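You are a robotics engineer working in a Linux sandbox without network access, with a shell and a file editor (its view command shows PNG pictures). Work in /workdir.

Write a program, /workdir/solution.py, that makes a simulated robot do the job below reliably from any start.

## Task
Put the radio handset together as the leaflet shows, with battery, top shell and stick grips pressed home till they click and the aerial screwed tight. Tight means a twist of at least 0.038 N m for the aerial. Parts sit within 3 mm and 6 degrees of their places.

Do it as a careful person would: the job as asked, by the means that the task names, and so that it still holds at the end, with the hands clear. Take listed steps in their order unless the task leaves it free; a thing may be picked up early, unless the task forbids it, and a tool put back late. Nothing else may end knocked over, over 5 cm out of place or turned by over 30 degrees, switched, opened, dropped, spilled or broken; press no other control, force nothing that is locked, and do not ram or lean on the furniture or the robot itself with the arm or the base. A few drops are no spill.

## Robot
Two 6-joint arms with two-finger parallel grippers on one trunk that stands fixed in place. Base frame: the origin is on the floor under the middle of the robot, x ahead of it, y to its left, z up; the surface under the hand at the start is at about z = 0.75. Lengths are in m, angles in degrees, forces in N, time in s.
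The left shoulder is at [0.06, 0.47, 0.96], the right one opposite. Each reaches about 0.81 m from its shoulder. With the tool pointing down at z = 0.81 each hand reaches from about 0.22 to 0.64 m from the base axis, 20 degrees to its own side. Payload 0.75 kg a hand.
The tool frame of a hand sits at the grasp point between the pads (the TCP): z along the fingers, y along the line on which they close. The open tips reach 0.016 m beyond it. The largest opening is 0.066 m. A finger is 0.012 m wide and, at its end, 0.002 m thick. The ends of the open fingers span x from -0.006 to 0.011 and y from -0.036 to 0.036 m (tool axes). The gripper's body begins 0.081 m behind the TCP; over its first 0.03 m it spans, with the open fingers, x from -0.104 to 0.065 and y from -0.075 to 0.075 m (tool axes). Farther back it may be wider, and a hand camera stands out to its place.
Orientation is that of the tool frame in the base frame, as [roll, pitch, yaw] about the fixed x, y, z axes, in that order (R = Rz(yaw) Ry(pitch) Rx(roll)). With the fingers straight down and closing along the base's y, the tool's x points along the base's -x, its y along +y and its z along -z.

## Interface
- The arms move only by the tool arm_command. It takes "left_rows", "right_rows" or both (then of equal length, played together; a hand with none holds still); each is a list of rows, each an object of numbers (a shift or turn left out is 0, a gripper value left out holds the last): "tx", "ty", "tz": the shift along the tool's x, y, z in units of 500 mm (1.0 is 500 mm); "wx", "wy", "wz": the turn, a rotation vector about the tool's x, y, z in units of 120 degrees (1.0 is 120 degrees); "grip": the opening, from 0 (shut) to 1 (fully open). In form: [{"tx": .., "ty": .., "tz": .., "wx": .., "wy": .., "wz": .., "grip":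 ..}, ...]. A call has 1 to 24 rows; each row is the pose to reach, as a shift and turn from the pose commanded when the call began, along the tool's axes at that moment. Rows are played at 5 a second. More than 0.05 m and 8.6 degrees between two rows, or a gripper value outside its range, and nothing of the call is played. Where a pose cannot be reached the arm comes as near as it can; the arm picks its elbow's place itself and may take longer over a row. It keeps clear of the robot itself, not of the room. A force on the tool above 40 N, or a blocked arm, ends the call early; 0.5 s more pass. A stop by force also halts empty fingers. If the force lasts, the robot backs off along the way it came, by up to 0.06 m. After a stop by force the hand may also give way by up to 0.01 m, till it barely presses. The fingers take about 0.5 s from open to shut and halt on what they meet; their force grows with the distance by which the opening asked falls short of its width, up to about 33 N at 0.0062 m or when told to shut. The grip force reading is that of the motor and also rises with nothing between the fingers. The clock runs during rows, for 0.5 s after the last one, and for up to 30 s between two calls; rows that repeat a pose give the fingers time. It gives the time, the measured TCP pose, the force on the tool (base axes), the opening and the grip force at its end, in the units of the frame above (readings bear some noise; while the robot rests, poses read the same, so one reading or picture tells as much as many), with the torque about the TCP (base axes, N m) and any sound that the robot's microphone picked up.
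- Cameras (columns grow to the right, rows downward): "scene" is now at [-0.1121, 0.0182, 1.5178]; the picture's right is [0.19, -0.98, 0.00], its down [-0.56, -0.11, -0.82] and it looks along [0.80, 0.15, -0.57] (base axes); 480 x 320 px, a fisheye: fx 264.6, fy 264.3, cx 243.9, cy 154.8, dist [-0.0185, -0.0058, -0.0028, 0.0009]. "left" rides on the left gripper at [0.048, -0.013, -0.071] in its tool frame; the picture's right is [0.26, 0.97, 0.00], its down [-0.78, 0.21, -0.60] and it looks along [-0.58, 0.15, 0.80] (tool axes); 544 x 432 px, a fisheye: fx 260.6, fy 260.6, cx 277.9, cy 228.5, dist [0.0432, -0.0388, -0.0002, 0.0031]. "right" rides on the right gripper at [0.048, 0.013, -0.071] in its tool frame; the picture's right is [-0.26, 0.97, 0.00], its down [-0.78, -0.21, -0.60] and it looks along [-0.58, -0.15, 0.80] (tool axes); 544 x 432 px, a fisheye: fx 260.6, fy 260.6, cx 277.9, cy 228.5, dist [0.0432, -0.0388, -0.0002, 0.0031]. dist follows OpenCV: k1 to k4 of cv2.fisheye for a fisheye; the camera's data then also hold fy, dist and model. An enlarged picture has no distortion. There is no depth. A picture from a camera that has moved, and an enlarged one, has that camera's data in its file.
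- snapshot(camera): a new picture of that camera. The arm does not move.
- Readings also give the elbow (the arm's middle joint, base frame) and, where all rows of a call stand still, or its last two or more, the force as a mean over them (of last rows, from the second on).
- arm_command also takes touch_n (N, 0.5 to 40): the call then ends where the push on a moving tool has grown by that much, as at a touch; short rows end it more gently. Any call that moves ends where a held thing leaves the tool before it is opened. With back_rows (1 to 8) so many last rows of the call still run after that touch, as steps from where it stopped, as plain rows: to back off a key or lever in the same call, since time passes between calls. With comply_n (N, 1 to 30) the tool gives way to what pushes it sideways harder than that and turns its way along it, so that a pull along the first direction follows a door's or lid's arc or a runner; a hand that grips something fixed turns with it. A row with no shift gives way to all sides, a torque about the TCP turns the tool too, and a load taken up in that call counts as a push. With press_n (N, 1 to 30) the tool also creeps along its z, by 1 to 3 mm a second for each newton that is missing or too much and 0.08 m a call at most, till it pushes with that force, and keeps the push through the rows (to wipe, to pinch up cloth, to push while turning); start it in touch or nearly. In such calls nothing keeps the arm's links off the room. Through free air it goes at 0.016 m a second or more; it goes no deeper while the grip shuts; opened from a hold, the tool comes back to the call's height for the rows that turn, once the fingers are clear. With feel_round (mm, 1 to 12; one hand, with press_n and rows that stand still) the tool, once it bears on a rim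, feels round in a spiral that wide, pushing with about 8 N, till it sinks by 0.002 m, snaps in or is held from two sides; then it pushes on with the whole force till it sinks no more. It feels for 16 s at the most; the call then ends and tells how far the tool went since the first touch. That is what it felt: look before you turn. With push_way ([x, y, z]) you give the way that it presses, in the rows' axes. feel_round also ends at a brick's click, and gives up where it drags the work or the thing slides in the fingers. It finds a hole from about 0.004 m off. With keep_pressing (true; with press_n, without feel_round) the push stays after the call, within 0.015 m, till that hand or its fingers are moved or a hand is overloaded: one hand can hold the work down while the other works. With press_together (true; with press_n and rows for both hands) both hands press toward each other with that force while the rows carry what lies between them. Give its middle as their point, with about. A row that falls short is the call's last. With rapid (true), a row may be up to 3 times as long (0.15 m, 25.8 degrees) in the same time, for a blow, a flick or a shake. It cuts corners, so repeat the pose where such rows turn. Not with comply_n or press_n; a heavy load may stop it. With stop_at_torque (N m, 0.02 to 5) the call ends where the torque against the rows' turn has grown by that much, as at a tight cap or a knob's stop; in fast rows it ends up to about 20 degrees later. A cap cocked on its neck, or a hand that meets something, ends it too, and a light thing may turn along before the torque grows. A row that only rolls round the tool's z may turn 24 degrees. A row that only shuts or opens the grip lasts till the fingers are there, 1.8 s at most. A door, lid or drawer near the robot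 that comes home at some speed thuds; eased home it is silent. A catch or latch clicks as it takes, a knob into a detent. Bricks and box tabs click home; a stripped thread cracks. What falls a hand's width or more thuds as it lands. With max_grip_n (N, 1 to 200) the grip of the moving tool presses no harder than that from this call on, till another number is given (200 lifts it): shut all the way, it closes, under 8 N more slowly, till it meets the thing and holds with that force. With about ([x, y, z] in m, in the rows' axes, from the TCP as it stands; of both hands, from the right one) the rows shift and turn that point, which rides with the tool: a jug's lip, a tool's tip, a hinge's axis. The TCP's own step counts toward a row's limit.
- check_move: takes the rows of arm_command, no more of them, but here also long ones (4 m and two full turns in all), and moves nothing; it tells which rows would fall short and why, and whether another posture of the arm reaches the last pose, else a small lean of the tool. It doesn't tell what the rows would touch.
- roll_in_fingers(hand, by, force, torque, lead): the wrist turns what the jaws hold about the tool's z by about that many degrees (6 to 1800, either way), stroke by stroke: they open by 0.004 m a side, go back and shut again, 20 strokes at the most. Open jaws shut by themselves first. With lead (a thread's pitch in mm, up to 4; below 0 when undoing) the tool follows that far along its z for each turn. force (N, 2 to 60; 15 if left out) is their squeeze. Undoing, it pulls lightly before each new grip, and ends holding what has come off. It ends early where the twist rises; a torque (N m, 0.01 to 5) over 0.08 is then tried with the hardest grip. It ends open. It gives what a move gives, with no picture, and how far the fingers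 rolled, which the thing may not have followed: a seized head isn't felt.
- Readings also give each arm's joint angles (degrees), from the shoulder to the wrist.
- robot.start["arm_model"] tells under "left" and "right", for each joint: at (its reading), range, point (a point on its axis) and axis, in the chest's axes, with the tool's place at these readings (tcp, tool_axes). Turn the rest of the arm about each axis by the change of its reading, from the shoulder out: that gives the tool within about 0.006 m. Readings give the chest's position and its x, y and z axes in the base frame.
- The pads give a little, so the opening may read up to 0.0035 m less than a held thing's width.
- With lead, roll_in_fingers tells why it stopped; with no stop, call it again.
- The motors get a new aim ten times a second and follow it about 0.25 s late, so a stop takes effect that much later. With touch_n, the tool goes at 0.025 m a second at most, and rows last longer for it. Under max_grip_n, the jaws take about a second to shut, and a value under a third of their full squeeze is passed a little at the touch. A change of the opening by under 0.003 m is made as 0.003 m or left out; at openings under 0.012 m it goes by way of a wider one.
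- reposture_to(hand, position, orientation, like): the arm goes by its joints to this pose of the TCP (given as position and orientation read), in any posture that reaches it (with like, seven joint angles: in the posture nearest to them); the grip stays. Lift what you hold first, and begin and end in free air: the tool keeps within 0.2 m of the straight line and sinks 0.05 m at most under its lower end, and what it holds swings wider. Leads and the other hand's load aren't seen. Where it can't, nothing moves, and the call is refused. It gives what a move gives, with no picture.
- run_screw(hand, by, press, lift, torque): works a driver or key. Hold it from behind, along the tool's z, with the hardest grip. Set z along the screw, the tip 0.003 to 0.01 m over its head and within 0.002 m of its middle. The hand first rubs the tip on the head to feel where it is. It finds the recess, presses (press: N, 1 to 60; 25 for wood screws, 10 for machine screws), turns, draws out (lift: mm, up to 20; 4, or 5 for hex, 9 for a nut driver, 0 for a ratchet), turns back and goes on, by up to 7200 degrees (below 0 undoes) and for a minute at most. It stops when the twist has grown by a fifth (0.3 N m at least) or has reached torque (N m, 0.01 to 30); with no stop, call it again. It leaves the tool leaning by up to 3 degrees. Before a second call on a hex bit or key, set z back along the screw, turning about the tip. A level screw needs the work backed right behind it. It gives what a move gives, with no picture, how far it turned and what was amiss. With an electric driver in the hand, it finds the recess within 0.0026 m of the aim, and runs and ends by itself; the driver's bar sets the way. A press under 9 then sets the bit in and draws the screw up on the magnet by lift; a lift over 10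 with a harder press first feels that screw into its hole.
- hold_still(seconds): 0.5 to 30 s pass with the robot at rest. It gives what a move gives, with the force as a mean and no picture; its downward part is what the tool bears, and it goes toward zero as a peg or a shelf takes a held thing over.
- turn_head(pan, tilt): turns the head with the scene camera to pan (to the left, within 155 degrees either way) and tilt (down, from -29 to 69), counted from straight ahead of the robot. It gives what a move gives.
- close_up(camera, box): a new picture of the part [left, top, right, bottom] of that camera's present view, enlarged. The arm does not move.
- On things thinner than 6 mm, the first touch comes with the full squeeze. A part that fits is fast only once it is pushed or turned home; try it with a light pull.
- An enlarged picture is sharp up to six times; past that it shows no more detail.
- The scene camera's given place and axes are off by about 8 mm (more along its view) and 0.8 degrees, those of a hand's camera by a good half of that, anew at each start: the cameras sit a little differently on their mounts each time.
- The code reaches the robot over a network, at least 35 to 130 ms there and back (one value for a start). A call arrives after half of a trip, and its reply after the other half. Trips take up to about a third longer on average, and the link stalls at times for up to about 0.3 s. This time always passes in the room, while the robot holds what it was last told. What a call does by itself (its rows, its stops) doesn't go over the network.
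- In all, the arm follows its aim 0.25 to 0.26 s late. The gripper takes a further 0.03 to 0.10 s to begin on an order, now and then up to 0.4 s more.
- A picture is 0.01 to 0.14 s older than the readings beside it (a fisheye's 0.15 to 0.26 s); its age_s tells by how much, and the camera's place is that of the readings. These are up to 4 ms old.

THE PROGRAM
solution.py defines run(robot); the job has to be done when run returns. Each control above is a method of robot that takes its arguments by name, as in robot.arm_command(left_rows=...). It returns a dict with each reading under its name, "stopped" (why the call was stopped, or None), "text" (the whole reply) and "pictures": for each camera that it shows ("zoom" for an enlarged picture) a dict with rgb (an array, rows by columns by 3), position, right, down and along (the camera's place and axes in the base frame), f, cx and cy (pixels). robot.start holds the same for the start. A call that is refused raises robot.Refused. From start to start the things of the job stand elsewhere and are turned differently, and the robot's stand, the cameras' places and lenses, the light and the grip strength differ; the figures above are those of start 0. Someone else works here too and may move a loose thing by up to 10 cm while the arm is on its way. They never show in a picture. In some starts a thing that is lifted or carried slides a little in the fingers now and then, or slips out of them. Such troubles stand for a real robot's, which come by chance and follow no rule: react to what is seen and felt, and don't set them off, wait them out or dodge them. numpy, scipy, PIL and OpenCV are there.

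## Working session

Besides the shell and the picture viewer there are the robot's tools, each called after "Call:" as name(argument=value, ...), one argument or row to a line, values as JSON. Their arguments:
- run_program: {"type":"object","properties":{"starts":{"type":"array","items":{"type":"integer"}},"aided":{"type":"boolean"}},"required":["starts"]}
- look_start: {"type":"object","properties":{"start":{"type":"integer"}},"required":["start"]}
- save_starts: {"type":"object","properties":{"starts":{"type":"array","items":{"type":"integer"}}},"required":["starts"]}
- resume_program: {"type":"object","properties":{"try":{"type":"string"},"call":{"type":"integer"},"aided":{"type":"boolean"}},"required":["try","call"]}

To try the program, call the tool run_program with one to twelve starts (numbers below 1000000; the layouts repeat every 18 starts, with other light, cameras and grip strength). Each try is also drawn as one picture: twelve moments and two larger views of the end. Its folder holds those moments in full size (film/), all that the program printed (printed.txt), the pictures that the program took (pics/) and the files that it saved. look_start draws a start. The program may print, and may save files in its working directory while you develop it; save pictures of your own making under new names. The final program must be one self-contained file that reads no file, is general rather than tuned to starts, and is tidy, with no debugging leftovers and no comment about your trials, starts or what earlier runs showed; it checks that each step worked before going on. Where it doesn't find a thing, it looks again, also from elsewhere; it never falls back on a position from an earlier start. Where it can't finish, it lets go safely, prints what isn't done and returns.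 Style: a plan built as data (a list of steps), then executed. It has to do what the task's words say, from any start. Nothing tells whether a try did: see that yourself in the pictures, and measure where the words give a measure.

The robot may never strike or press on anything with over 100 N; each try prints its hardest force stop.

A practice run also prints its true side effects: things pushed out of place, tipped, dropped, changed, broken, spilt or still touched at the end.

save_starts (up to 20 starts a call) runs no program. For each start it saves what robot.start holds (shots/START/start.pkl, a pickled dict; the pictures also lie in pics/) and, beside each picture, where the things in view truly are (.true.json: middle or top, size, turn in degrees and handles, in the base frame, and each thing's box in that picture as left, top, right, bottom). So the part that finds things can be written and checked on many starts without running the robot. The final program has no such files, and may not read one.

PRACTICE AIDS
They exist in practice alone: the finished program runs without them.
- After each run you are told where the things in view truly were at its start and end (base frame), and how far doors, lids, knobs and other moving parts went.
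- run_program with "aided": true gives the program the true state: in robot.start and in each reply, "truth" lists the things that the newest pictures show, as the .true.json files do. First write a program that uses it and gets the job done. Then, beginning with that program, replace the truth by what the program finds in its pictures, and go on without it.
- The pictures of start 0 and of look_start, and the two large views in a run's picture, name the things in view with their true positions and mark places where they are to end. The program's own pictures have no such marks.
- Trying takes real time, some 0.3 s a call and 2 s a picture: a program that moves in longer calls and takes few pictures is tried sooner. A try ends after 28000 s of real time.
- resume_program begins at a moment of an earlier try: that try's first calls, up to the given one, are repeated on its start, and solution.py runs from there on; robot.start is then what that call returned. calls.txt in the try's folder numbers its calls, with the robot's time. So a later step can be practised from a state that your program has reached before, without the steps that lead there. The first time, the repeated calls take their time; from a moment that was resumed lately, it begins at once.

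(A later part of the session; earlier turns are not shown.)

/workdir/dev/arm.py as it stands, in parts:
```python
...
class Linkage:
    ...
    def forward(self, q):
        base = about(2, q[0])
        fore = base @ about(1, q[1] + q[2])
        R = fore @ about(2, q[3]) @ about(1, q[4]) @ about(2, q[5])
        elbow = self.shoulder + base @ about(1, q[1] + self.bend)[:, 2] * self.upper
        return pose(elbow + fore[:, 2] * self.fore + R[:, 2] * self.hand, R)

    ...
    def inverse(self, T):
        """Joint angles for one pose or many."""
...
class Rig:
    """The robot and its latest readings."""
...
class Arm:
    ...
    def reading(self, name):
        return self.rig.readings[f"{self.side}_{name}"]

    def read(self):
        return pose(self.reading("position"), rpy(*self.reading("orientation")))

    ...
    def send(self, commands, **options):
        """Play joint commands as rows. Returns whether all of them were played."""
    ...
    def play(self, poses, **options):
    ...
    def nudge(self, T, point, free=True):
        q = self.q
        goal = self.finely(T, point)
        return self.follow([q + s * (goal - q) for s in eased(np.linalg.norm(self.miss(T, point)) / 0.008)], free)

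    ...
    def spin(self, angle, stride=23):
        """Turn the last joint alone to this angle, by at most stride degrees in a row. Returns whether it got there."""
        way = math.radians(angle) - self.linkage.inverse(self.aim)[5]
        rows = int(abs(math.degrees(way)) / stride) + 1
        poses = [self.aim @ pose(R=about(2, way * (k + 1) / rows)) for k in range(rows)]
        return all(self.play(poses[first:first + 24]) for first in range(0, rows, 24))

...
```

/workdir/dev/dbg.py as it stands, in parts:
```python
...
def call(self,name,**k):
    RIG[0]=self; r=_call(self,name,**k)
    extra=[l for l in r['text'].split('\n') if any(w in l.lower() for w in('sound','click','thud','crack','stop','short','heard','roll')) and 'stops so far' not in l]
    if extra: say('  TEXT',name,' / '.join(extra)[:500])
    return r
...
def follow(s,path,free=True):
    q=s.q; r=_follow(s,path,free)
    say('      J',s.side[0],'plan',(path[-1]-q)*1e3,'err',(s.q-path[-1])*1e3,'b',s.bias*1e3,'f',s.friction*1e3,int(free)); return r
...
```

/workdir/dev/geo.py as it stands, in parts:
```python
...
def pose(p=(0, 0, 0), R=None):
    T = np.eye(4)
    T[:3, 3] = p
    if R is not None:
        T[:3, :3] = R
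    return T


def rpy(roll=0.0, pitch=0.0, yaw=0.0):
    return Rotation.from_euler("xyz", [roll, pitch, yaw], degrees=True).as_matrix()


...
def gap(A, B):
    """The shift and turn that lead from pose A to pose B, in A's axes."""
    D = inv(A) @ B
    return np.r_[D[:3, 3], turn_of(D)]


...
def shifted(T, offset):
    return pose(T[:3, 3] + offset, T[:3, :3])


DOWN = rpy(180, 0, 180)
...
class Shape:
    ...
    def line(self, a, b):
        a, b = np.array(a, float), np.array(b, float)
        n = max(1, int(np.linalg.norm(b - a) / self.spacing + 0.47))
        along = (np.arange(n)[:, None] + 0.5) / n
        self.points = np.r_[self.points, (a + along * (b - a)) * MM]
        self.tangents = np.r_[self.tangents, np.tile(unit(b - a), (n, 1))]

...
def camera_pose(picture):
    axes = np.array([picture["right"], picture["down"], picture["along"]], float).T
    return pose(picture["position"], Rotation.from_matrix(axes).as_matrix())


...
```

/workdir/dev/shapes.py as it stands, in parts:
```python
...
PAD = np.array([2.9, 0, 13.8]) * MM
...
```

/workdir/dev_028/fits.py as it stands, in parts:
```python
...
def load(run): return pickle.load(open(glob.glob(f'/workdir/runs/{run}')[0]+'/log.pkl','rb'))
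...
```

```bash
cd /workdir/dev; cat > sl <<'E'
#!/usr/bin/env python3
import sys,re,glob
for d in sorted(glob.glob(f'/workdir/runs/{sys.argv[1]}*')):
    print('##',d); on=False; row=''
    for l in open(d+'/log.txt'):
        if '===== screw' in l: on=True
        if not on: continue
        t=l[7:].strip()
        if t.startswith('bead'):
            print(row); row=l[:6]+' '+re.sub(r'\s+',' ',t)
        elif t.startswith('fit') and 'find_bead' in t: row+=' <%s:%s>'%(t.split()[1],t.split()[3])
        elif t.startswith('n '): row+=' n'
        elif t.startswith('grip'): row+=' g'+t.split()[3]
        elif t.startswith('spun') and float(t.split()[4])<10: row+=' s%s w%s'%(t.split()[2],t.split()[4]); want=True
        elif t.startswith('TRUTH') and (row.split(' ')[-1][:1]=='w' or row.endswith('|')):
            a=eval(t[6:]); row+=' '+' '.join('%s y%d t%d'%(x[1][2],x[2],x[3]) if x[0]=='aerial' else 't%d'%x[3] for x in a)
        elif t.startswith('lean'): row+=' '+t[:7]+' |'
        elif re.match('FAIL|TEXT|CHECK',t): print(row); row=l[:6]+' '+t[:90]
    print(row)
E
chmod +x sl; ./sl 030
```

```text
## /workdir/runs/030_start0
 <32:0.53> <33:0.52>
 160.4 bead [ -0.8 -68.3 145.5] off [ -1.5 1.7 -14.6] lean 0  | 0.853 y-63 t0 <34:0.75> <35:0.73>
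 169.0 bead [ -0.3 -68.3 145.7] off [-0.7 0.2 1.9] n n n g5.5 s119 w5.5 t0 0.853 y58 t0 t0 <36:0.71> <37:0.82>
 185.4 bead [ -0.4 -67.8 145.3] off [-1.4 1.2 2.4] n g5.5 s119 w5.5 t0 0.853 y179 t0 t0 <38:0.75> <39:0.81>
 198.4 bead [ -0.2 -67.6 144.7] off [-0.1 -0. -3.4] n n n g5.3 s119 w5.3 t0 0.854 y-58 t1 t1 <40:0.79> <41:0.81>
 214.8 bead [ -0.4 -67.8 144.4] off [-1.6 0.4 -4.6] n n n g5.5 s119 w5.5 t0 0.853 y63 t1 t1 <42:0.79> <43:0.79>
 231.2 bead [ -0.6 -68.3 143.6] off [-0.9 0.2 -3.3] n n n g5.3 s119 w5.3 t0 0.852 y-175 t0 t0 <44:0.75> <45:0.82>
 247.7 bead [ -0.3 -68.3 143.1] off [-0.6 0.7 -0.4] n n n g5.5 s119 w5.5 t0 0.851 y-52 t0 t0 <46:0.74> <47:0.84>
 263.9 bead [ -0.5 -68.2 143.1] off [-1.1 0. -0.7] n g5.3 s119 w5.3 t0 0.851 y-64 t1 t1 <48:0.73> <49:0.74>
 277.4 bead [ -0.4 -68.1 142.9] off [-0.4 -0.2 -0.8] n g5.3 s119 w5.3 t0 0.851 y-64 t1 t1 <50:0.72> <51:0.71>
 290.8 bead [ -0.2 -68.4 143. ] off [-0.9 1.1 -1.4] n n n g5.3 s119 w5.3 t0 0.851 y-64 t1 t1
 307.0 CHECK 0.1 0.4 0.5 handset 0.65
## /workdir/runs/030_start1
 <27:0.56> <28:0.58>
 116.8 bead [ 1.5 -68.7 144.9] off [ 1.6 -1.1 -18.3] lean 0  | 0.853 y-69 t0 <29:0.63> <30:0.78>
 125.1 bead [ 1.7 -68.7 144.8] off [ 1.5 -0.9 0.2] n n g5.4 s119 w5.4 t0 0.854 y53 t0 t0 <31:0.69> <32:0.83>
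 139.7 bead [ 1.9 -68.5 144.2] off [ 0.1 -0.6 -1.6] n n n g5.1 s119 w5.1 t0 0.853 y173 t0 t0 <33:0.72> <34:0.80>
 155.5 bead [ 1.5 -68.5 143.8] off [ 0. -0.6 -0.5] n g5.4 s120 w5.4 t0 0.853 y-64 t0 t0 <35:0.73> <36:0.72>
 168.2 bead [ 2.1 -68.3 143.8] off [ 0.8 -0.6 -1.3] n n n g5.4 s120 w5.4 t0 0.854 y57 t0 t0 <37:0.73> <38:0.79>
 184.0 bead [ 2.1 -68.7 142.7] off [-0.2 -1.3 -3.6] n n n g5.4 s119 w5.4 t0 0.852 y179 t0 t0 <39:0.76> <40:0.84>
 199.8 bead [ 1.4 -68.8 142.4] off [ 0.1 -0.8 -1.7] n g5.4 s119 w5.4 t0 0.852 y-58 t0 t0 <41:0.75> <42:0.83>
 212.5 bead [ 1.4 -68.9 141.8] off [-0.3 -1.2 -1.6] n g5.4 s119 w5.4 t0 0.851 y-70 t0 t0 <43:0.65> <44:0.71>
 225.3 bead [ 1.7 -68.2 142.2] off [ 0. -0.1 -0.7] g5.4 s119 w5.4 t0 0.851 y-70 t0 t0 <45:0.71> <46:0.77>
 237.0 bead [ 1.3 -69.1 142.2] off [-0. -1.3 -1.4] n g5.4 s120 w5.4 t0 0.851 y-70 t0 t0
 249.9 CHECK 0.1 1.6 1.0 handset 0.66
 254.8 CHECK 0.1 0.2 0.4 handset 0.79
## /workdir/runs/030_start11
 <38:0.52> <39:0.44>
 185.8 FAILURE the top of the aerial is not to be seen @ find_bead new straddle <40:0.54> <41:0.44>
 211.0 FAILURE the top of the aerial is not to be seen @ find_bead new straddle <42:0.51> <43:0.44>
 236.6 FAILURE the top of the aerial is not to be seen @ find_bead new straddle <44:0.49> <45:0.46>
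 261.8 bead [ -1.5 -68.4 145.1] off [ -0.5 1.2 -17.5] lean 14 | 0.853 y-37 t0 <46:0.66> <47:0.64>
 270.9 bead [ -1.2 -69. 145.8] off [-1.4 -2.1 2.6] n n n g5.8 s120 w5.8 t0 0.854 y84 t1 t1 <48:0.83> <49:0.68>
 288.5 bead [ -1.1 -68.7 144.9] off [ 1.6 2.2 -3.7] n n g6.1 s119 w5.8 t0 0.853 y-164 t1 t1 <50:0.80> <51:0.70>
 304.1 bead [ -1. -68.7 144.7] off [ 0.5 0.5 -1.4] n n n g6.0 s120 w5.8 t0 0.852 y-52 t0 t0 <52:0.85> <53:0.76>
 321.4 bead [ -1.3 -68.5 144. ] off [ 0.8 1. -0.3] n n n g6.1 s120 w5.7 t0 0.852 y60 t1 t1 <54:0.79> <55:0.66>
 339.1 bead [ -1.1 -68.8 143.5] off [ 1.8 0.7 -0.3] n n n g6.1 s120 w5.7 t0 0.852 y173 t0 t0 <56:0.81> <57:0.64>
 357.1 bead [ -1. -68.8 143.2] off [ 1.5 -0.2 0.5] n n n g6.1 s119 w5.7 t0 0.851 y-37 t0 t0 <58:0.77> <59:0.60>
 375.2 bead [ -1.5 -68.5 142.8] off [ 0.5 1.2 -1.8] n n n g6.1 s119 w5.4 t0 0.853 y-37 t1 t1 <60:0.73> <61:0.63>
 392.9 bead [ -1.2 -68.4 142.7] off [0.8 1.2 0.4] n g6.1 s119 w5.7 t0 0.851 y-37 t1 t1 <62:0.79> <63:0.57>
 406.4 bead [ -1.5 -68.4 142.8] off [ 0.9 -0.6 -0.4] n n n g6.1 s119 w5.7 t0 0.851 y-37 t1 t1
 424.0 CHECK 0.0 1.1 0.5 handset 0.76
## /workdir/runs/030_start15
 <27:0.62> <28:0.55>
 124.5 bead [ -0.5 -69.7 144.3] off [ -1. -0.3 -17.2] lean 0  | 0.853 y-62 t0 <29:0.66> <30:0.79>
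 133.1 bead [ -0.8 -70. 144.4] off [-1.1 -0.8 0.2] n g5.5 s120 w5.5 t16 0.854 y59 t0 t0 <31:0.68> <32:0.67>
 147.2 bead [ -0.7 -69.8 144.4] off [-1. -0.4 -1.9] n g5.5 s119 w5.5 t16 0.854 y-180 t0 t0 <33:0.69> <34:0.85>
 160.8 bead [ -1.8 -71. 143.5] off [-1.5 -0.7 -1.9] n n n g5.5 s119 w5.5 t16 0.853 y-58 t0 t0 <35:0.73> <36:0.81>
 177.4 bead [ -1.2 -70.1 143. ] off [ 0.4 1.3 -1.4] n n n g5.5 s119 w5.5 t16 0.853 y65 t0 t0 <37:0.77> <38:0.84>
 194.6 bead [ -1.7 -70.7 142.1] off [-0.6 -1.3 -0.9] n n n g5.5 s119 w5.5 t16 0.852 y-176 t0 t0 <39:0.74> <40:0.82>
 211.7 bead [ -1.3 -70.1 142.3] off [-0.8 -0.9 -0.9] n n n g5.5 s119 w5.5 t16 0.852 y-50 t1 t1 <41:0.79> <42:0.81>
 228.5 bead [ -0.8 -70.2 142.2] off [-1.1 -1.1 -1.4] n n g5.5 s119 w5.5 t16 0.851 y-64 t1 t1 <43:0.67> <44:0.79>
 243.6 bead [ -1.2 -70.6 141.7] off [-1.4 -1.7 -2. ] n n n g5.5
 255.2 TEXT arm_command stopped in row 20 (right hand): the held thing left the tool; the command s120 w0.0 t16 0.851 y-63 t3 t3
 256.9 FAILURE the fingers have lost the top of the aerial @ stroke new screw <45:0.71> <46:0.76>
 281.8 bead [ -1.3 -70.5 141. ] off [ -2.6 0.1 -23.7] lean 1  | 0.851 y-63 t0 <47:0.67> <48:0.61>
 290.7 bead [ -0.7 -70.5 141.4] off [0.5 0.3 1.6] n n n g5.5 s119 w5.5 t16 0.851 y-64 t0 t0 <49:0.70> <50:0.66>
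 307.2 bead [ -1.2 -70.4 141.9] off [-0.3 -0.5 0.4] g5.5 s119 w5.5 t16 0.851 y-64 t0 t0
 319.6 CHECK 0.2 0.9 0.3 handset 0.75
```

```bash
cd /workdir/dev; sed -n '/===== screw/,$p' ../runs/030_start0/log.txt | grep -v -E "TRUTH|  fit" | cut -c1-210 | sed 's/  */ /g' | head -64
```

```text
 113.1 ===== screw aerial cpu 36
 120.0 J r plan [-1194.7 -1421.9 1331.6 19.1 259.6 -152.7] err [-30.4 -22.7 21. 23.8 -16.3 -30.6] b [ 1.6 -10.8 6.4 0.7 -7.8 -0.1] f [ 4.2 12.6 8.3 2.9 1.4 4.1] 0
 120.0 >> calibrate left
 124.5 J l plan [-1032.8 1004. -667.7 14.5 -332.9 -146.7] err [-3.7 8.9 -8.5 7.2 4.9 -6.3] b [ 3.4 -7.6 7.4 -6.7 -4.1 5.8] f [ 5.2 12.3 8.1 3.4 2.3 4.6] 1
 130.3 J l plan [ 26.5 121.7 -82.8 -55.5 -34.7 -1270.7] err [ 2.6 -3.7 5.7 -4.4 4.1 1.1] b [ 1.1 -4.2 3.2 -3.2 -8.1 5.2] f [ 5.2 12.3 6.8 3.2 2.4 4.6] 1
 139.1 J l plan [ 23.8 -7.9 13.8 1.2 -17.8 2643.5] err [ 4.6 -1.7 7.3 1.3 -5.5 8.3] b [-3.1 -2.9 -3.2 -3. -3.4 -2.3] f [ 5. 12.3 6.7 3.2 2.4 4.4] 1
 145.5 J l plan [ -14. 34.5 5.2 -3. -39. -1325.6] err [-2.5 4.3 -5.5 -1.1 3.1 -2.3] b [-1. -6.4 0.8 -1.6 -5.1 -0.6] f [ 4.8 12.3 6.7 3.2 2.4 4.3] 1
 145.5 >> straddle left
 154.2 J l plan [ -80.9 157. -475.3 1.6 319.1 -2095.9] err [-2.3 1.8 -3.6 3.1 5.2 -5.7] b [ 1.1 -7.5 3. -4.5 -9.2 4.5] f [ 4.8 12.3 6.6 3.2 2.3 4.4] 1
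 160.4 bead [ -0.8 -68.3 145.5] off [ -1.5 1.7 -14.6]
 162.8 J l plan [ -0.6 -4.3 56.6 -0. -52.3 -0.5] err [ 0.1 3.7 -0.9 0.6 -4.4 -0.9] b [ 1. -9.4 3.5 -4.6 -7. 4.9] f [ 4.9 14.7 8.2 3.2 2. 4.2] 1
 162.8 lean 0 [ -54.2 39. 58.2 -2.8 82.7 -119.9]
 169.0 bead [ -0.3 -68.3 145.7] off [-0.7 0.2 1.9]
 170.9 J l plan [ 0. -3.6 0. -2. 3.6 0.2] err [ 0.2 2.7 -3.1 -0.2 -2.9 0.1] b [ 1. -9.9 3.6 -4.5 -6.2 4.9] f [ 4.9 15.7 9.3 3.2 2.6 4.2] 1
 170.9 n [-0.8 1. 0.5]
 172.5 J l plan [ 0. -1. 0. -0.3 6.1 0.1] err [ 0.1 -2.9 2.6 0.5 -8.7 -0.1] b [ 1. -9.1 1.8 -4.5 -4.3 4.9] f [ 4.9 16. 9.7 3.2 2.8 4.2] 1
 172.5 n [-0.9 1. -0.8]
 174.1 J l plan [ 0. 1.4 0. -0.7 6. 0.2] err [-0.1 9.2 -3.7 -1.7 1.9 0.2] b [ 0.9 -11.5 4.2 -3.9 -4.7 4.8] f [ 4.9 14.1 8.2 3.2 2.9 4.2] 1
 174.1 n [0.3 0.3 3.8]
 175.2 grip 0.0 -> 5.5 32.9 N
 179.8 spun to 119 w 5.5 [ 8.3 -11.7 -0.4]
 185.4 bead [ -0.4 -67.8 145.3] off [-1.4 1.2 2.4]
 187.3 J l plan [ 0. -4.6 0. -2. 9.7 0.2] err [ 0.1 -0.7 0.7 0.2 -2.1 -0.2] b [ 0.9 -11.4 3.9 -4. -4.4 4.8] f [ 4.9 14.1 8.2 3.2 2.9 4.2] 1
 187.3 n [-0.3 0.2 -0.2]
 188.5 grip 0.0 -> 5.5 33.4 N
 193.2 spun to 119 w 5.5 [ 1.3 -2.4 -0.2]
 198.4 bead [ -0.2 -67.6 144.7] off [-0.1 -0. -3.4]
 200.5 J l plan [ 0. 6.4 0. -0.7 -1.1 0.1] err [ 0.2 1.9 -7.9 2. 5.5 1.7] b [ 1. -11.6 4.6 -4.4 -5.3 4.9] f [ 4.9 14.3 8.5 3.2 3.2 4.2] 1
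 200.5 n [-0.8 0.2 -1.3]
 202.1 J l plan [ 0. 2.5 0. -2.6 2.7 -1.3] err [-0.4 7.1 -4. 1.6 -2.8 1.3] b [ 0.9 -12.6 5.3 -4.7 -5.1 4.4] f [ 5. 13.3 7.8 3.2 3.7 4.5] 1
 202.1 n [-0.8 0.9 2.6]
 203.6 J l plan [ 0. -4.8 0. -0.6 6.9 -1.7] err [ 0.2 -3.4 3.7 -0.9 -3.3 1.9] b [ 0.9 -12.2 4.8 -4.6 -4.7 4. ] f [ 5. 13.1 7.7 3.2 3.6 4.6] 1
 203.6 n [ 0.1 0. -0.7]
 204.8 grip 0.0 -> 5.3 33.7 N
 209.4 spun to 119 w 5.3 [-0.7 0.7 -1.3]
 214.8 bead [ -0.4 -67.8 144.4] off [-1.6 0.4 -4.6]
 216.9 J l plan [ 0. 8.6 0. -5.2 4.3 0.6] err [-0.3 -4.1 1.9 1.3 7.3 4.8] b [ 0.8 -11.7 4.7 -4.8 -5.4 2.8] f [ 5. 13.9 8.2 3.2 3.3 3.8] 1
 216.9 n [ 1. -1.5 -1.6]
 218.5 J l plan [ 0. 3. 0. -0.5 -9.2 -5.2] err [-0. -0.8 0.9 2.5 -4.8 1.8] b [ 0.8 -11.6 4.4 -5.1 -4.8 2.5] f [ 5.1 13.8 7.9 3.2 2.9 4. ] 1
 218.5 n [-0.9 0.4 -0.2]
 220.2 J l plan [ 0. 0.3 0. -2.4 3.9 -1.8] err [ 0.2 -1. 2.4 2.2 -1.8 -1.4] b [ 0.8 -11.5 4.2 -5.3 -4.6 2.6] f [ 5.1 13.8 7.9 3.2 3. 4. ] 1
 220.2 n [-0.4 -0.4 0.2]
 221.3 grip 0.0 -> 5.5 32.8 N
 226.2 spun to 119 w 5.5 [-4.8 6.7 0.8]
 231.2 bead [ -0.6 -68.3 143.6] off [-0.9 0.2 -3.3]
 233.2 J l plan [ 0. 6.3 0. -3.2 2. 0.4] err [ 0.8 -4.8 4.1 2.3 -6.1 -0.9] b [ 0.9 -11.2 3.7 -5.5 -4.2 2.7] f [ 5.1 13.8 8. 3.2 2.9 4. ] 1
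 233.2 n [-1. -0.1 -1.3]
 234.8 J l plan [ 0. 2.5 0. -4.3 1.9 2. ] err [ 0. -1.7 -3.6 -1.3 8.1 7.2] b [ 0.8 -11. 3.9 -5.4 -4.7 1.8] f [ 5.1 14.1 8.1 3.2 2.7 3.3] 1
 234.8 n [ 0.7 -0.4 -2. ]
 236.4 J l plan [ 0. 3.7 0. 1.3 -4.4 -7.2] err [-0.3 1.9 -1.3 0.9 3.1 3.3] b [ 0.7 -11.1 4.1 -5.9 -4.9 1.5] f [ 5.1 14.1 8.1 2.7 2.7 3.6] 1
 236.4 n [ 0.2 -0.4 0.6]
 237.6 grip 0.0 -> 5.3 32.6 N
 242.2 spun to 119 w 5.3 [ 0.4 -0.8 -0.8]
 247.7 bead [ -0.3 -68.3 143.1] off [-0.6 0.7 -0.4]
 249.8 J l plan [ 0. 0.8 0. -0.3 4.2 0. ] err [-0.3 3.4 0.2 0.7 -2.5 -3.7] b [ 0.7 -11.4 4.2 -6. -4.8 1.5] f [ 5.1 13.9 8.1 2.8 2.9 3.6] 1
 249.8 n [-0.2 0.3 1.9]
 251.3 J l plan [ 0. -3.5 0. 0.1 2.4 3.4] err [-0.6 0.4 2.4 -0. -1.5 -2.3] b [ 0.8 -11.5 4.2 -6. -4.7 1.7] f [ 5.1 14. 8.2 2.8 3. 3.7] 1
 251.3 n [ 0.4 -0. 0.9]
 252.9 J l plan [ 0. -1.7 0. 1.5 -0.9 1.5] err [ 1.1 -0.8 0.3 -1.7 -7. -0.3] b [ 0.8 -11.6 3.9 -5.7 -4.1 1.8] f [ 5.1 14.3 8.2 3.1 2.6 3.8] 1
 252.9 n [-1. 1. -0.3]
 254.1 grip 0.0 -> 5.5 33.3 N
 258.7 spun to 119 w 5.5 [-0.2 -2.1 -0.4]
 263.9 bead [ -0.5 -68.2 143.1] off [-1.1 0. -0.7]
 266.1 J l plan [ 0. 1.4 0. -4.3 2.9 0.5] err [-0.3 2.4 -5.3 1.7 3.1 -2.3] b [ 0.8 -11.7 4.1 -5.8 -4.2 1.9] f [ 5.1 14.2 8.1 3.1 2.6 3.9] 1
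```

```bash
cd /workdir/dev; cat > t28.py <<'E'
import pickle,glob
from job import *
np.set_printoptions(precision=2,suppress=True,linewidth=200)
class R: pass
D=[];P=[]
for f in sorted(glob.glob('/workdir/shots/*/start.pkl')):
    r=R(); r.start=pickle.load(open(f,'rb')); rig=Rig(r)
    for arm in rig.arms:
        j=np.radians(arm.reading('joint angles'))[[0,1,3,4,5,6]]
        sg=np.sign(np.round(j/arm.q,1)) 
        if len(D)<4: print(arm.side,np.degrees(j),np.degrees(arm.q))
        m=r.start['arm_model'][arm.side]
        D.append((arm.side,j,arm.q,arm))
print(r.start['arm_model']['right'])
print(len(D))
E
python3 t28.py; grep -n "joint" /workdir/runs/030_start0/calls.txt | head -3
```

```text
left [41.4 10.9 82.6  0.  87.7 41.2] [-41.43  10.91  82.69   0.01  87.6  -41.22]
right [53.4 23.6 74.3  0.  83.5 53. ] [53.42 23.53 74.33 -0.1  83.44 53.12]
left [24.1  0.6 92.7 -0.1 87.9 24. ] [-24.12   0.63  92.65   0.05  87.83 -24.02]
right [53.8 25.4 71.3  0.1 84.6 53.3] [53.77 25.36 71.36  0.05 84.56 53.36]
{'at': [55.21, 31.59, 0.0, 56.26, 0.06, 93.59, 54.79], 'range': [[-175.0, 175.0], [-104.0, 70.0], [0.0, 0.0], [2.0, 178.0], [-175.0, 175.0], [-105.0, 126.0], [-175.0, 175.0]], 'point': [[0.06, -0.47, -0.048], [0.06, -0.47, 0.0], [0.06, -0.47, 0.0], [0.1786, -0.2993, 0.2243], [0.2926, -0.1351, 0.2318], [0.3496, -0.053, 0.2356], [0.348, -0.0552, 0.1309]], 'axis': [[0.0, 0.0, 1.0], [-0.8213, 0.5705, 0.0], [0.0, 0.0, 0.0], [-0.8213, 0.5705, 0.0], [0.5701, 0.8207, 0.0375], [-0.8213, 0.5705, 0.0011], [-0.0153, -0.0201, -0.9997]], 'slides': [False, False, False, False, False, False, False], 'tcp': [0.3466, -0.0571, 0.0359], 'tool_axes': [[-0.9999, -0.0066, 0.0147], [-0.0069, 0.9998, -0.02], [-0.0145, -0.0201, -0.9997]]}
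56
```

```bash
cd /workdir/dev; cat > t28.py <<'E'
import pickle,glob
from job import *
np.set_printoptions(precision=2,suppress=True,linewidth=200)
class R: pass
A=[];B=[];C=[];E=[];F=[]
for f in sorted(glob.glob('/workdir/shots/*/start.pkl')):
    r=R(); r.start=pickle.load(open(f,'rb')); rig=Rig(r)
    for arm in rig.arms:
        m=r.start['arm_model'][arm.side]; ix=[0,1,3,4,5,6]
        sg=np.array([m['axis'][0][2],1,1,1,1,1.]); 
        if arm.side=='left': sg[3]=sg[5]=-1
        j=np.radians(arm.reading('joint angles'))[ix]*sg; at=np.radians(m['at'])[ix]*sg
        A.append(j-at); B.append(arm.q-at)
        Tm=pose(np.array(m['tcp'])+r.start['chest position'],Rotation.from_matrix(np.array(m['tool_axes']).T).as_matrix())
        C.append(gap(arm.linkage.forward(at),Tm)); E.append(gap(arm.linkage.forward(at),arm.read())); F.append(gap(arm.read(),camera_pose(r.start['pictures'][arm.side]))*[1,1 if arm.side=='left' else -1,1,0,0,0])
for n,X in zip('joints-at ik-at fwd-model fwd-read cam'.split(),(A,B,C,E,F)):
    X=np.array(X)*1e3; print(n,X[::2].mean(0),X[1::2].mean(0),X.std(0))
E
python3 t28.py
```

```text
joints-at [-0.    0.11 -0.1   0.03  0.15 -0.02] [ 0.07  0.09 -0.01  0.07  0.05 -0.05] [0.52 0.49 0.48 0.49 0.52 0.43]
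ik-at [-0.17 -0.02  0.09  0.37 -0.64 -0.9 ] [ 0.12 -0.73  1.16 -0.61 -0.97  1.01] [0.51 0.7  1.12 0.72 0.86 1.19]
fwd-model [-0.07  0.01  0.   -0.   -0.8  -0.81] [-0.06 -0.01  0.01  0.   -0.78  0.77] [0.04 0.04 0.04 0.08 0.07 0.79]
fwd-read [-0.07 -0.08  0.02  0.11 -0.7  -0.75] [-0.   -0.09  0.01 -0.12 -0.81  0.92] [0.17 0.14 0.13 0.53 0.53 0.99]
cam [ 48.17 -12.5  -70.92   0.     0.     0.  ] [ 47.57 -12.47 -70.93   0.     0.     0.  ] [1.28 1.13 0.15 0.   0.   0.  ]
```

```bash
cd /workdir/dev; cat > t29.py <<'E'
import re,glob,sys,numpy as np
np.set_printoptions(precision=1,suppress=True,linewidth=200)
for d in sorted(glob.glob('/workdir/runs/029*')+glob.glob('/workdir/runs/030*')):
    E=[];S=[];on=False
    for l in open(d+'/log.txt'):
        if '===== screw' in l: on=True
        if '      J' in l:
            v=[np.array(x.split(),float) for x in re.findall(r'\[([^\]]*)\]',l)]
            if v[0][2]==0 and v[0][0]==0 and l.strip().endswith('1'): (S if on else E).append(v[1])
    for X in (E,S):
        if len(X)>2: print(d[-12:],len(X),np.std(X,0),np.corrcoef(np.array(X)[:,[1,2,4]].T)[[0,0,1],[1,2,2]].round(2))
E
python3 t29.py; sed -n 1,12p ../runs/030_start0/calls.txt; ls ../runs/030_start0/pics | head; cat ../runs/030_start0/pics/$(ls ../runs/030_start0/pics | grep json | tail -3 | head -1) | head -c 900
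```

```text
/029_start18 42 [0.4 1.  2.2 2.2 4.3 3.2] [-0.7  0.2 -0.4]
/029_start19 59 [0.4 1.6 1.8 3.1 3.8 3.4] [-0.3  0.2 -0.6]
/029_start19 5 [1.3 1.6 1.3 0.6 1.2 2.7] [-0.8  0.2 -0.4]
/029_start21 33 [0.4 0.8 1.8 1.6 3.6 2.7] [-0.6  0.1 -0.4]
/029_start29 41 [0.4 1.2 2.7 2.8 4.3 2.8] [-0.7  0.4 -0.6]
/029_start29 35 [0.4 3.6 4.1 1.8 6.2 2. ] [-0.5  0.2 -0.6]
s/030_start0 6 [0.1 1.  1.4 1.3 3.2 2.5] [-0.7  0.9 -0.9]
s/030_start0 21 [0.4 3.4 3.3 1.4 5.  2.7] [-0.6  0.2 -0.6]
s/030_start1 5 [0.5 0.5 0.7 3.8 2.2 2.1] [-0.9  0.7 -0.8]
s/030_start1 15 [0.3 1.8 1.4 0.9 4.6 1.8] [-0.1 -0.3 -0.6]
/030_start11 11 [0.4 0.9 1.8 2.6 3.5 2.6] [-0.7  0.  -0.4]
/030_start11 24 [0.4 3.3 2.8 1.7 4.7 2.3] [-0.4  0.1 -0.5]
/030_start15 5 [0.5 1.  2.1 1.7 1.  1.4] [-1.  -0.4  0.4]
/030_start15 22 [0.3 1.7 2.2 1.5 4.2 1.9] [-0.5 -0.2 -0.3]
1 4.0 s arm_command
2 8.6 s arm_command
3 9.9 s turn_head
4 10.0 s snapshot
5 10.1 s close_up
6 11.8 s close_up
7 11.9 s close_up
8 14.2 s close_up
9 14.3 s close_up
10 15.7 s close_up
11 18.3 s close_up
12 20.1 s close_up
000_left.json
000_left.png
000_right.json
000_right.png
000_scene.json
000_scene.png
005_scene.json
005_scene.png
006_zoom.json
006_zoom.png
{"position": [0.3305, 0.0658, 1.019], "right": [0.633, 0.7726, -0.0486], "down": [0.6565, -0.5024, 0.5628], "along": [0.4104, -0.3882, -0.8252], "f": 724.3, "cx": 277.0, "cy": 626.9, "age_s": 0.209}
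```

```bash
cd /workdir/dev; cat > x6.py <<'E'
def run(robot):
    rig=Rig(robot); RIG[0]=rig; a=rig.arms[1]; L=[]; rng=np.random.default_rng(1)
    def rec(tag): L.append((tag,a.read(),np.array(a.reading('joint angles')),a.q,a.linkage.inverse(a.aim),a.bias.copy(),a.friction.copy()))
    rec('start')
    for p in ((0.3,-0.1,0.93),(0.42,-0.15,0.86),(0.38,0.0,0.92)):
        T=pose(p,rpy(yaw=50)@DOWN); a.follow(a.line(T,0.6)); rec('far')
        if p[1]==0: a.spin(-120); rec('spin'); T=a.tool
        for k in range(12):
            a.nudge(shifted(T,rng.normal(0,0.0015,3)),PAD); rec('nudge')
        for k in range(3): rig.call('hold_still',seconds=0.5); rec('still')
    pickle.dump(L,open('log.pkl','wb'))
E
./b dbg.py x6.py
```

```text
(no output)
```

Call:
run_program(
  starts=[0],
)

```text
start 0: the program ran to its end; ended at 80 s after 49 calls; force stops 0; side effects: none; picture: runs/031_start0/film.png
truly, at the start (base frame, m): circuit board middle [0.4, 0.27, 0.786], turned -90.0 degrees; lamp button middle [0.435, 0.037, 0.773], turned -41.0 degrees; block battery middle [0.47, 0.216, 0.773], turned 151.0 degrees; top shell middle [0.279, 0.073, 0.771], turned -97.0 degrees; stick grip middle [0.365, -0.207, 0.759], turned -38.0 degrees; stick grip middle [0.25, -0.073, 0.773], turned 30.0 degrees; aerial middle [0.325, -0.122, 0.822], turned -90.0 degrees; lower shell middle [0.365, 0.1, 0.781], turned -90.0 degrees; handset job board middle [0.355, 0.1, 0.761], turned -90.0 degrees; plush flower middle [0.592, -0.099, 0.768]; artificial plant middle [0.583, 0.034, 0.781], turned -129.0 degrees; striped plush pig middle [0.684, -0.101, 0.776]; drive stick middle [0.712, -0.154, 0.787], turned to -0.0 degrees (shut 0.0, open 25.0);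 radio handset leaflet middle [0.638, 0.502, 0.883], turned -89.0 degrees
truly, at the end (base frame, m): circuit board middle [0.4, 0.27, 0.786], turned -90.0 degrees; lamp button middle [0.435, 0.037, 0.773], turned -41.0 degrees; block battery middle [0.47, 0.216, 0.773], turned 151.0 degrees; top shell middle [0.279, 0.073, 0.771], turned -97.0 degrees; stick grip middle [0.365, -0.207, 0.759], turned -38.0 degrees; stick grip middle [0.25, -0.073, 0.773], turned 30.0 degrees; aerial middle [0.325, -0.122, 0.822], turned -90.0 degrees; lower shell middle [0.365, 0.1, 0.781], turned -90.0 degrees; handset job board middle [0.355, 0.1, 0.761], turned -90.0 degrees; artificial plant middle [0.583, 0.034, 0.781], turned -129.0 degrees; plush flower middle [0.592, -0.099, 0.768]; plush puppy middle [0.74, 0.031, 0.768]; radio handset leaflet middle [0.638, 0.502, 0.883], turned -89.0 degrees
truly, parts that move: drive stick turns from 0 (shut) to 25 (open) degrees: -0 at the start, -0 to -0 on the way, -0 at the end; front wheels turns from 0 (shut) to 360 (open) degrees: 0 at the start, 0 to 0 on the way, 0 at the end
```

```bash
cd /workdir/dev; cat > t30.py <<'E'
import pickle
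from job import *
np.set_printoptions(precision=1,suppress=True,linewidth=200)
L=pickle.load(open('/workdir/runs/031_start0/log.pkl','rb'))
class R: pass
r=R(); r.start=pickle.load(open('/workdir/shots/0/start.pkl','rb')); a=Rig(r).arms[1]
G=[]
for tag,T,j,q,aim,b,f in L:
    j=np.radians(j)[[0,1,3,4,5,6]]; g=gap(a.linkage.forward(j),T)*1e3; G.append(g)
    print('%6s'%tag,'j',np.degrees(j),'ik-j',(q-j)*1e3,'gap',g)
print(np.mean(G,0),np.std(G,0))
E
python3 t30.py
```

```text
 start j [53.4 23.6 74.3  0.  83.5 53. ] ik-j [ 0.3 -1.3  0.6 -1.8 -1.1  2.2] gap [-0.2 -0.1 -0.4 -0.3 -2.5  1.6]
   far j [57.1 19.3 88.9  0.1 71.8  6.7] ik-j [ 0.  -0.4  1.2  0.1 -1.   1.2] gap [ 0.1  0.   0.1 -0.1 -0.2  1.2]
 nudge j [57.  19.2 88.9 -0.2 71.3  7.2] ik-j [ 0.7 -0.2  0.4  0.  -1.7  1.8] gap [-0.2  0.3  0.  -0.2 -1.4  1.1]
 nudge j [57.  19.6 88.9  0.7 71.9  7.2] ik-j [ 0.   0.3  0.1 -0.1 -0.1 -0.3] gap [ 0.  -0.   0.2  0.1  0.3 -0.3]
 nudge j [57.  19.2 88.9  0.3 71.5  7. ] ik-j [ 1.  -0.8  1.  -0.9 -2.5  1.3] gap [-0.2  0.3 -0.1  0.6 -2.4  0.1]
 nudge j [57.  19.2 88.8 -0.1 71.9  7. ] ik-j [ 0.2 -0.6  2.8  1.5 -2.1  0.3] gap [ 0.4  0.3  0.5 -1.4  0.2  0.5]
 nudge j [57.  19.5 88.8  0.3 71.9  6.9] ik-j [ 0.5 -0.4  2.  -0.9 -0.4  2.7] gap [ 0.5 -0.   0.4  1.   1.2  1.9]
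 nudge j [57.  19.5 88.8 -0.1 71.5  7.1] ik-j [ 0.2 -0.6  0.2 -0.5  0.6  1. ] gap [ 0.2 -0.  -0.2  0.5  0.2  0.6]
 nudge j [57.  19.5 88.8  0.3 72.   7.1] ik-j [ 0.1 -1.2  0.1 -1.1 -1.1  0.6] gap [-0.2 -0.1 -0.5  0.8 -2.3  0.1]
 nudge j [57.  19.3 88.8  0.6 71.5  6.6] ik-j [-0.2  0.1  0.1 -0.4 -1.4  1.8] gap [-0.3 -0.2  0.1  0.2 -1.2  1.9]
 nudge j [56.9 19.6 88.7  0.7 72.7  6.8] ik-j [ 0.8 -1.7  2.9  0.9 -2.6  0.3] gap [ 0.3  0.5  0.1 -1.  -1.3 -0.2]
 nudge j [56.9 19.4 88.8  0.5 71.7  6.8] ik-j [ 0.9  0.2 -0.   0.2 -1.2 -0.2] gap [-0.2  0.5  0.1 -0.3 -1.  -1. ]
 nudge j [56.9 19.4 88.8 -0.8 71.6  7.1] ik-j [ 0.6 -0.1  0.5  0.5 -0.6 -0.4] gap [ 0.1  0.4  0.1 -0.5 -0.2 -0.8]
 nudge j [56.9 19.3 88.8 -0.2 71.1  6.9] ik-j [ 0.8 -1.2  1.1 -0.6 -3.   2.1] gap [-0.3  0.3 -0.2  0.1 -3.2  1.1]
 still j [56.9 19.3 88.8 -0.2 71.1  6.9] ik-j [ 0.8 -1.3  0.9 -0.6 -2.7  2.1] gap [-0.3  0.3 -0.3  0.1 -3.2  1.1]
 still j [56.9 19.3 88.8 -0.2 71.1  6.9] ik-j [ 0.5 -1.4  1.1 -0.6 -2.8  1.8] gap [-0.3  0.1 -0.3  0.1 -3.2  1.1]
 still j [56.9 19.3 88.8 -0.2 71.1  6.9] ik-j [ 0.5 -1.4  1.1 -0.6 -2.8  1.8] gap [-0.3  0.1 -0.3  0.1 -3.2  1.1]
   far j [41.6 31.9 82.2  0.4 65.9 -8.3] ik-j [ 1.3 -0.   1.2 -1.3 -0.4  2.5] gap [0.2 0.4 0.3 1.1 0.9 0.6]
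 nudge j [41.6 32.1 82.2 -0.2 66.9 -8.3] ik-j [ 0.6 -0.5  3.   0.2 -2.7  0.2] gap [ 0.3  0.4  0.6 -0.1 -0.2 -0.3]
 nudge j [41.6 32.1 82.2 -0.3 65.9 -8.3] ik-j [ 0.8  0.9 -0.7 -1.3  0.8  1.7] gap [-0.   0.2  0.2  1.   1.1  0.4]
 nudge j [41.6 32.1 82.2 -0.1 66.6 -8.7] ik-j [ 0.8  0.2  0.6 -0.9 -1.   0.1] gap [-0.   0.2  0.3  0.8 -0.1 -1. ]
 nudge j [41.6 32.1 82.2  0.  66.2 -8.6] ik-j [ 0.3 -1.   1.9  0.7 -2.5 -0. ] gap [-0.   0.3  0.  -0.4 -1.6  0. ]
 nudge j [41.6 31.9 82.3  0.4 65.7 -8.6] ik-j [ 0.  -0.3 -0.1 -0.7 -0.6 -0.8] gap [-0.1 -0.1 -0.2  0.8 -0.8 -1.1]
 nudge j [41.6 31.9 82.3  0.7 66.5 -8.8] ik-j [-0.1 -0.4  2.1 -0.4 -3.4  2.1] gap [-0.  -0.1  0.4  0.6 -1.7  2.1]
 nudge j [41.6 31.9 82.3 -0.5 66.1 -8.4] ik-j [ 0.4 -0.7  1.1  0.3 -1.4  2.1] gap [-0.   0.2 -0.1 -0.1 -1.1  1.8]
 nudge j [41.6 32.1 82.3 -0.2 66.6 -8.4] ik-j [-0.6 -1.7  2.2  1.  -2.4  0.4] gap [ 0.1 -0.1 -0.2 -0.6 -2.   1.4]
 nudge j [41.6 32.3 82.3  0.3 66.1 -8.9] ik-j [-0.1 -0.2  2.2  0.6 -2.8  2.7] gap [ 0.1  0.1  0.5 -0.4 -0.9  3.1]
 nudge j [41.6 32.3 82.3  0.8 66.3 -8.8] ik-j [-0.4 -2.   3.2 -0.5 -4.4  1.1] gap [-0.  -0.3 -0.1  1.  -3.2  1.3]
 nudge j [41.6 32.3 82.3  0.3 65.3 -8.4] ik-j [-0.4 -1.4  1.3 -0.9 -1.1  1.3] gap [ 0.1 -0.3 -0.3  1.  -1.1  1.3]
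 nudge j [41.5 32.2 82.3  0.7 65.6 -9. ] ik-j [ 1.  -0.6  1.8 -0.5 -3.1  1.4] gap [-0.1  0.4  0.2  0.8 -1.8  0.2]
 still j [41.5 32.2 82.3  0.7 65.7 -9. ] ik-j [ 1.1 -0.5  1.4 -0.8 -2.7  1.6] gap [-0.2  0.4  0.1  1.1 -1.7  0.2]
 still j [41.5 32.2 82.3  0.7 65.7 -9. ] ik-j [ 1.1 -0.7  1.3 -0.8 -2.5  1.6] gap [-0.2  0.4  0.   1.1 -1.7  0.2]
 still j [41.5 32.2 82.2  0.7 65.7 -9. ] ik-j [ 1.  -0.7  2.4 -0.8 -1.8  1.5] gap [ 0.3  0.4  0.3  0.8 -0.   0.2]
   far j [55.5 50.4 36.5 -0.3 93.4  5.6] ik-j [ 1.  -0.   1.2  0.4 -2.5  0.7] gap [-0.2  0.7  0.4 -0.5 -1.2 -0.3]
  spin j [  55.6   50.6   36.7   -0.5   92.7 -119.4] ik-j [-0.3 -0.1  0.   0.9 -0.2  1.1] gap [ 0.  -0.  -0.1  0.8 -0.6  1.3]
 nudge j [  55.6   50.5   36.8   -0.1   92.6 -119.3] ik-j [-0.7  1.9 -2.6  0.2  1.6  1. ] gap [ 0.3  0.1  0.3 -0.7 -0.6  1.7]
 nudge j [  55.6   51.2   36.2   -0.9   92.9 -119.4] ik-j [-0.5 -1.2  2.6  0.6 -1.1  0.6] gap [ 0.   0.3  0.1  0.  -0.6  1.1]
 nudge j [  55.6   51.1   35.3   -0.5   93.7 -119.4] ik-j [-0.2 -4.   6.8  0.1 -3.4  1. ] gap [-0.1  0.4 -0.2  0.5  0.2  1.2]
 nudge j [  55.6   51.4   35.7   -1.    93.9 -119.4] ik-j [-0.7  0.2  1.4  0.9 -0.3  1.9] gap [ 0.1  0.3  0.6 -0.7 -1.4  2.5]
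 nudge j [  55.6   51.4   35.8   -0.6   92.5 -119.4] ik-j [-0.6 -1.7  3.5  1.3 -1.7  0.7] gap [-0.   0.2  0.1  0.6 -1.2  1.3]
 nudge j [  55.6   51.1   35.2   -0.3   93.8 -119.4] ik-j [-0.5 -1.2  1.3  1.3 -2.   1. ] gap [ 0.1 -0.2 -0.3  2.3 -0.2  1.4]
 nudge j [  55.6   52.    34.5   -0.6   93.6 -119.4] ik-j [-0.3  0.4  1.5  0.1  0.5  0.8] gap [-0.   0.4  0.7 -2.1 -1.3  1.1]
 nudge j [  55.6   52.    34.3   -0.1   93.8 -119.1] ik-j [-0.6  0.1 -0.2  0.9 -0.2  1. ] gap [ 0.2  0.   0.   0.6 -0.7  1.6]
 nudge j [  55.6   52.8   33.5   -0.6   95.3 -119.3] ik-j [-0.3  0.9 -1.4  0.5  1.   0.6] gap [ 0.   0.   0.1 -0.2 -0.7  0.8]
 nudge j [  55.6   52.6   32.3   -0.9   96.2 -119.5] ik-j [-0.2  1.   0.9  1.2  0.9  0.1] gap [-0.3  0.2  0.8 -1.8 -2.4  0.2]
 nudge j [  55.6   53.5   31.3   -0.4   96.2 -119.3] ik-j [ 0.4  1.3 -3.1  0.6  2.9  1.4] gap [-0.3 -0.1 -0.2 -0.6 -1.   1. ]
 nudge j [  55.6   55.1   28.5   -0.9   98.6 -119.5] ik-j [-0.4  0.4  1.2  1.1 -0.1  1.1] gap [-0.1  0.1  0.6 -0.8 -1.7  1.3]
 still j [  55.6   55.2   28.6   -0.9   98.2 -119.5] ik-j [ 0.1 -1.3  3.8 -0.2 -2.2  1.6] gap [-0.1  0.1  0.3 -0.3  0.   1.5]
 still j [  55.6   55.2   28.7   -0.9   98.2 -119.5] ik-j [ 0.1 -1.5  2.6 -0.2 -2.6  1.6] gap [ 0.  -0.1 -0.1  1.2  0.9  1.5]
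 still j [  55.6   55.2   28.7   -0.9   98.2 -119.5] ik-j [-0.4 -1.1  1.9  1.3 -1.4  1.3] gap [-0.  -0.  -0.1  1.2 -0.8  1.4]
[-0.   0.1  0.1  0.2 -1.1  0.8] [0.2 0.2 0.3 0.8 1.1 0.9]
```

```bash
cd /workdir/dev; cat > x6.py <<'E'
def run(robot):
    rig=Rig(robot); RIG[0]=rig; a=rig.arms[1]; L=[]; rng=np.random.default_rng(1)
    def rec(tag): L.append((tag,a.read(),np.array(a.reading('joint angles')),a.q,a.linkage.inverse(a.aim),a.bias.copy(),a.friction.copy()))
    rec('start')
    rest=pose((0.23,-0.49,1.05),DOWN); a.follow(a.line(rest),False); rec('rest')
    r=rig.call('reposture_to',hand='right',position=[0.23,-0.49,1.05],orientation=[180,0,180],like=list(a.reading('joint angles'))); print(r['text'][:700]); a.aim=rest; rec('repo')
    a.play([a.aim]*2); rec('same')
    for p in ((0.3,-0.1,0.93),(0.42,-0.15,0.86),(0.38,0.0,0.92),(0.25,-0.3,0.83)):
        T=pose(p,rpy(yaw=50)@DOWN); a.follow(a.line(T,0.6)); rec('far')
        if p[1]==0: a.spin(-120); rec('spin'); T=a.tool
        for k in range(10):
            a.nudge(shifted(T,rng.normal(0,0.0015,3)),PAD); rec('nudge')
        q=a.linkage.inverse(a.aim)
        for s in (1,-1,1,-1,0):
            a.send([q+s*np.array([.015,.022,.022,.015,.015,.015])]*3); rec('sw%d'%s)
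    pickle.dump(L,open('log.pkl','wb'))
E
./b dbg.py x6.py
```

```text
(no output)
```

Call:
run_program(
  starts=[0],
)

```text
start 0: the program ran to its end; ended at 118 s after 69 calls; force stops 0; side effects: none; picture: runs/032_start0/film.png
truly, at the start (base frame, m): circuit board middle [0.4, 0.27, 0.786], turned -90.0 degrees; lamp button middle [0.435, 0.037, 0.773], turned -41.0 degrees; block battery middle [0.47, 0.216, 0.773], turned 151.0 degrees; top shell middle [0.279, 0.073, 0.771], turned -97.0 degrees; stick grip middle [0.365, -0.207, 0.759], turned -38.0 degrees; stick grip middle [0.25, -0.073, 0.773], turned 30.0 degrees; aerial middle [0.325, -0.122, 0.822], turned -90.0 degrees; lower shell middle [0.365, 0.1, 0.781], turned -90.0 degrees; handset job board middle [0.355, 0.1, 0.761], turned -90.0 degrees; plush flower middle [0.592, -0.099, 0.768]; artificial plant middle [0.583, 0.034, 0.781], turned -129.0 degrees; striped plush pig middle [0.684, -0.101, 0.776]; drive stick middle [0.712, -0.154, 0.787], turned to -0.0 degrees (shut 0.0, open 25.0); radio handset leaflet middle [0.638, 0.502, 0.883], turned -89.0 degrees
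truly, at the end (base frame, m): circuit board middle [0.4, 0.27, 0.786], turned -90.0 degrees; lamp button middle [0.435, 0.037, 0.773], turned -41.0 degrees; block battery middle [0.47, 0.216, 0.773], turned 151.0 degrees; top shell middle [0.279, 0.073, 0.771], turned -97.0 degrees; stick grip middle [0.365, -0.207, 0.759], turned -38.0 degrees; stick grip middle [0.25, -0.073, 0.773], turned 30.0 degrees; aerial middle [0.325, -0.122, 0.822], turned -90.0 degrees; lower shell middle [0.365, 0.1, 0.781], turned -90.0 degrees; handset job board middle [0.355, 0.1, 0.761], turned -90.0 degrees; artificial plant middle [0.583, 0.034, 0.781], turned -129.0 degrees; plush flower middle [0.592, -0.099, 0.768]; radio handset leaflet middle [0.638, 0.502, 0.883], turned -89.0 degrees
truly, parts that move: drive stick turns from 0 (shut) to 25 (open) degrees: -0 at the start, -0 to -0 on the way, -0 at the end; front wheels turns from 0 (shut) to 360 (open) degrees: 0 at the start, 0 to 0 on the way, 0 at the end
time: 5.4
left_position: [0.3682, 0.1985, 1.0247]
left_orientation: [179.1, -0.8, 179.8]
left_wrist_force: [0.6, -1.5, 0.6]
left_ft_torque: [-0.04, 0.1, 0.03]
left_width: 0.066
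left_grip_force: 0.1
left_joint angles: [41.4, 10.9, 0.0, 82.7, -0.1, 87.6, 41.2]
left_elbow: [0.1469, 0.3941, 1.2431]
right_position: [0.2285, -0.4908, 1.0466]
right_orientation: [179.7, -0.4, 180.0]
right_wrist_force: [-1.8, -2.3, -1.8]
right_ft_torque: [0.1, -0.07, 0.15]
right_width: 0.066
right_grip_force: 0.0
right_joint angles: [-7.3, -36.1, 0.0, 124.4, 0.3, 92.1, -7.3]
right_elbow: [-0.0678, -0.454, 1.237]
chest position: [0.0002, 0.0, 0.9601]
chest axes: [[1.0, 0.0, 0.0], [0.0, 1.0, 0.0], [0.0, 0.0, 1.0]]
head
```

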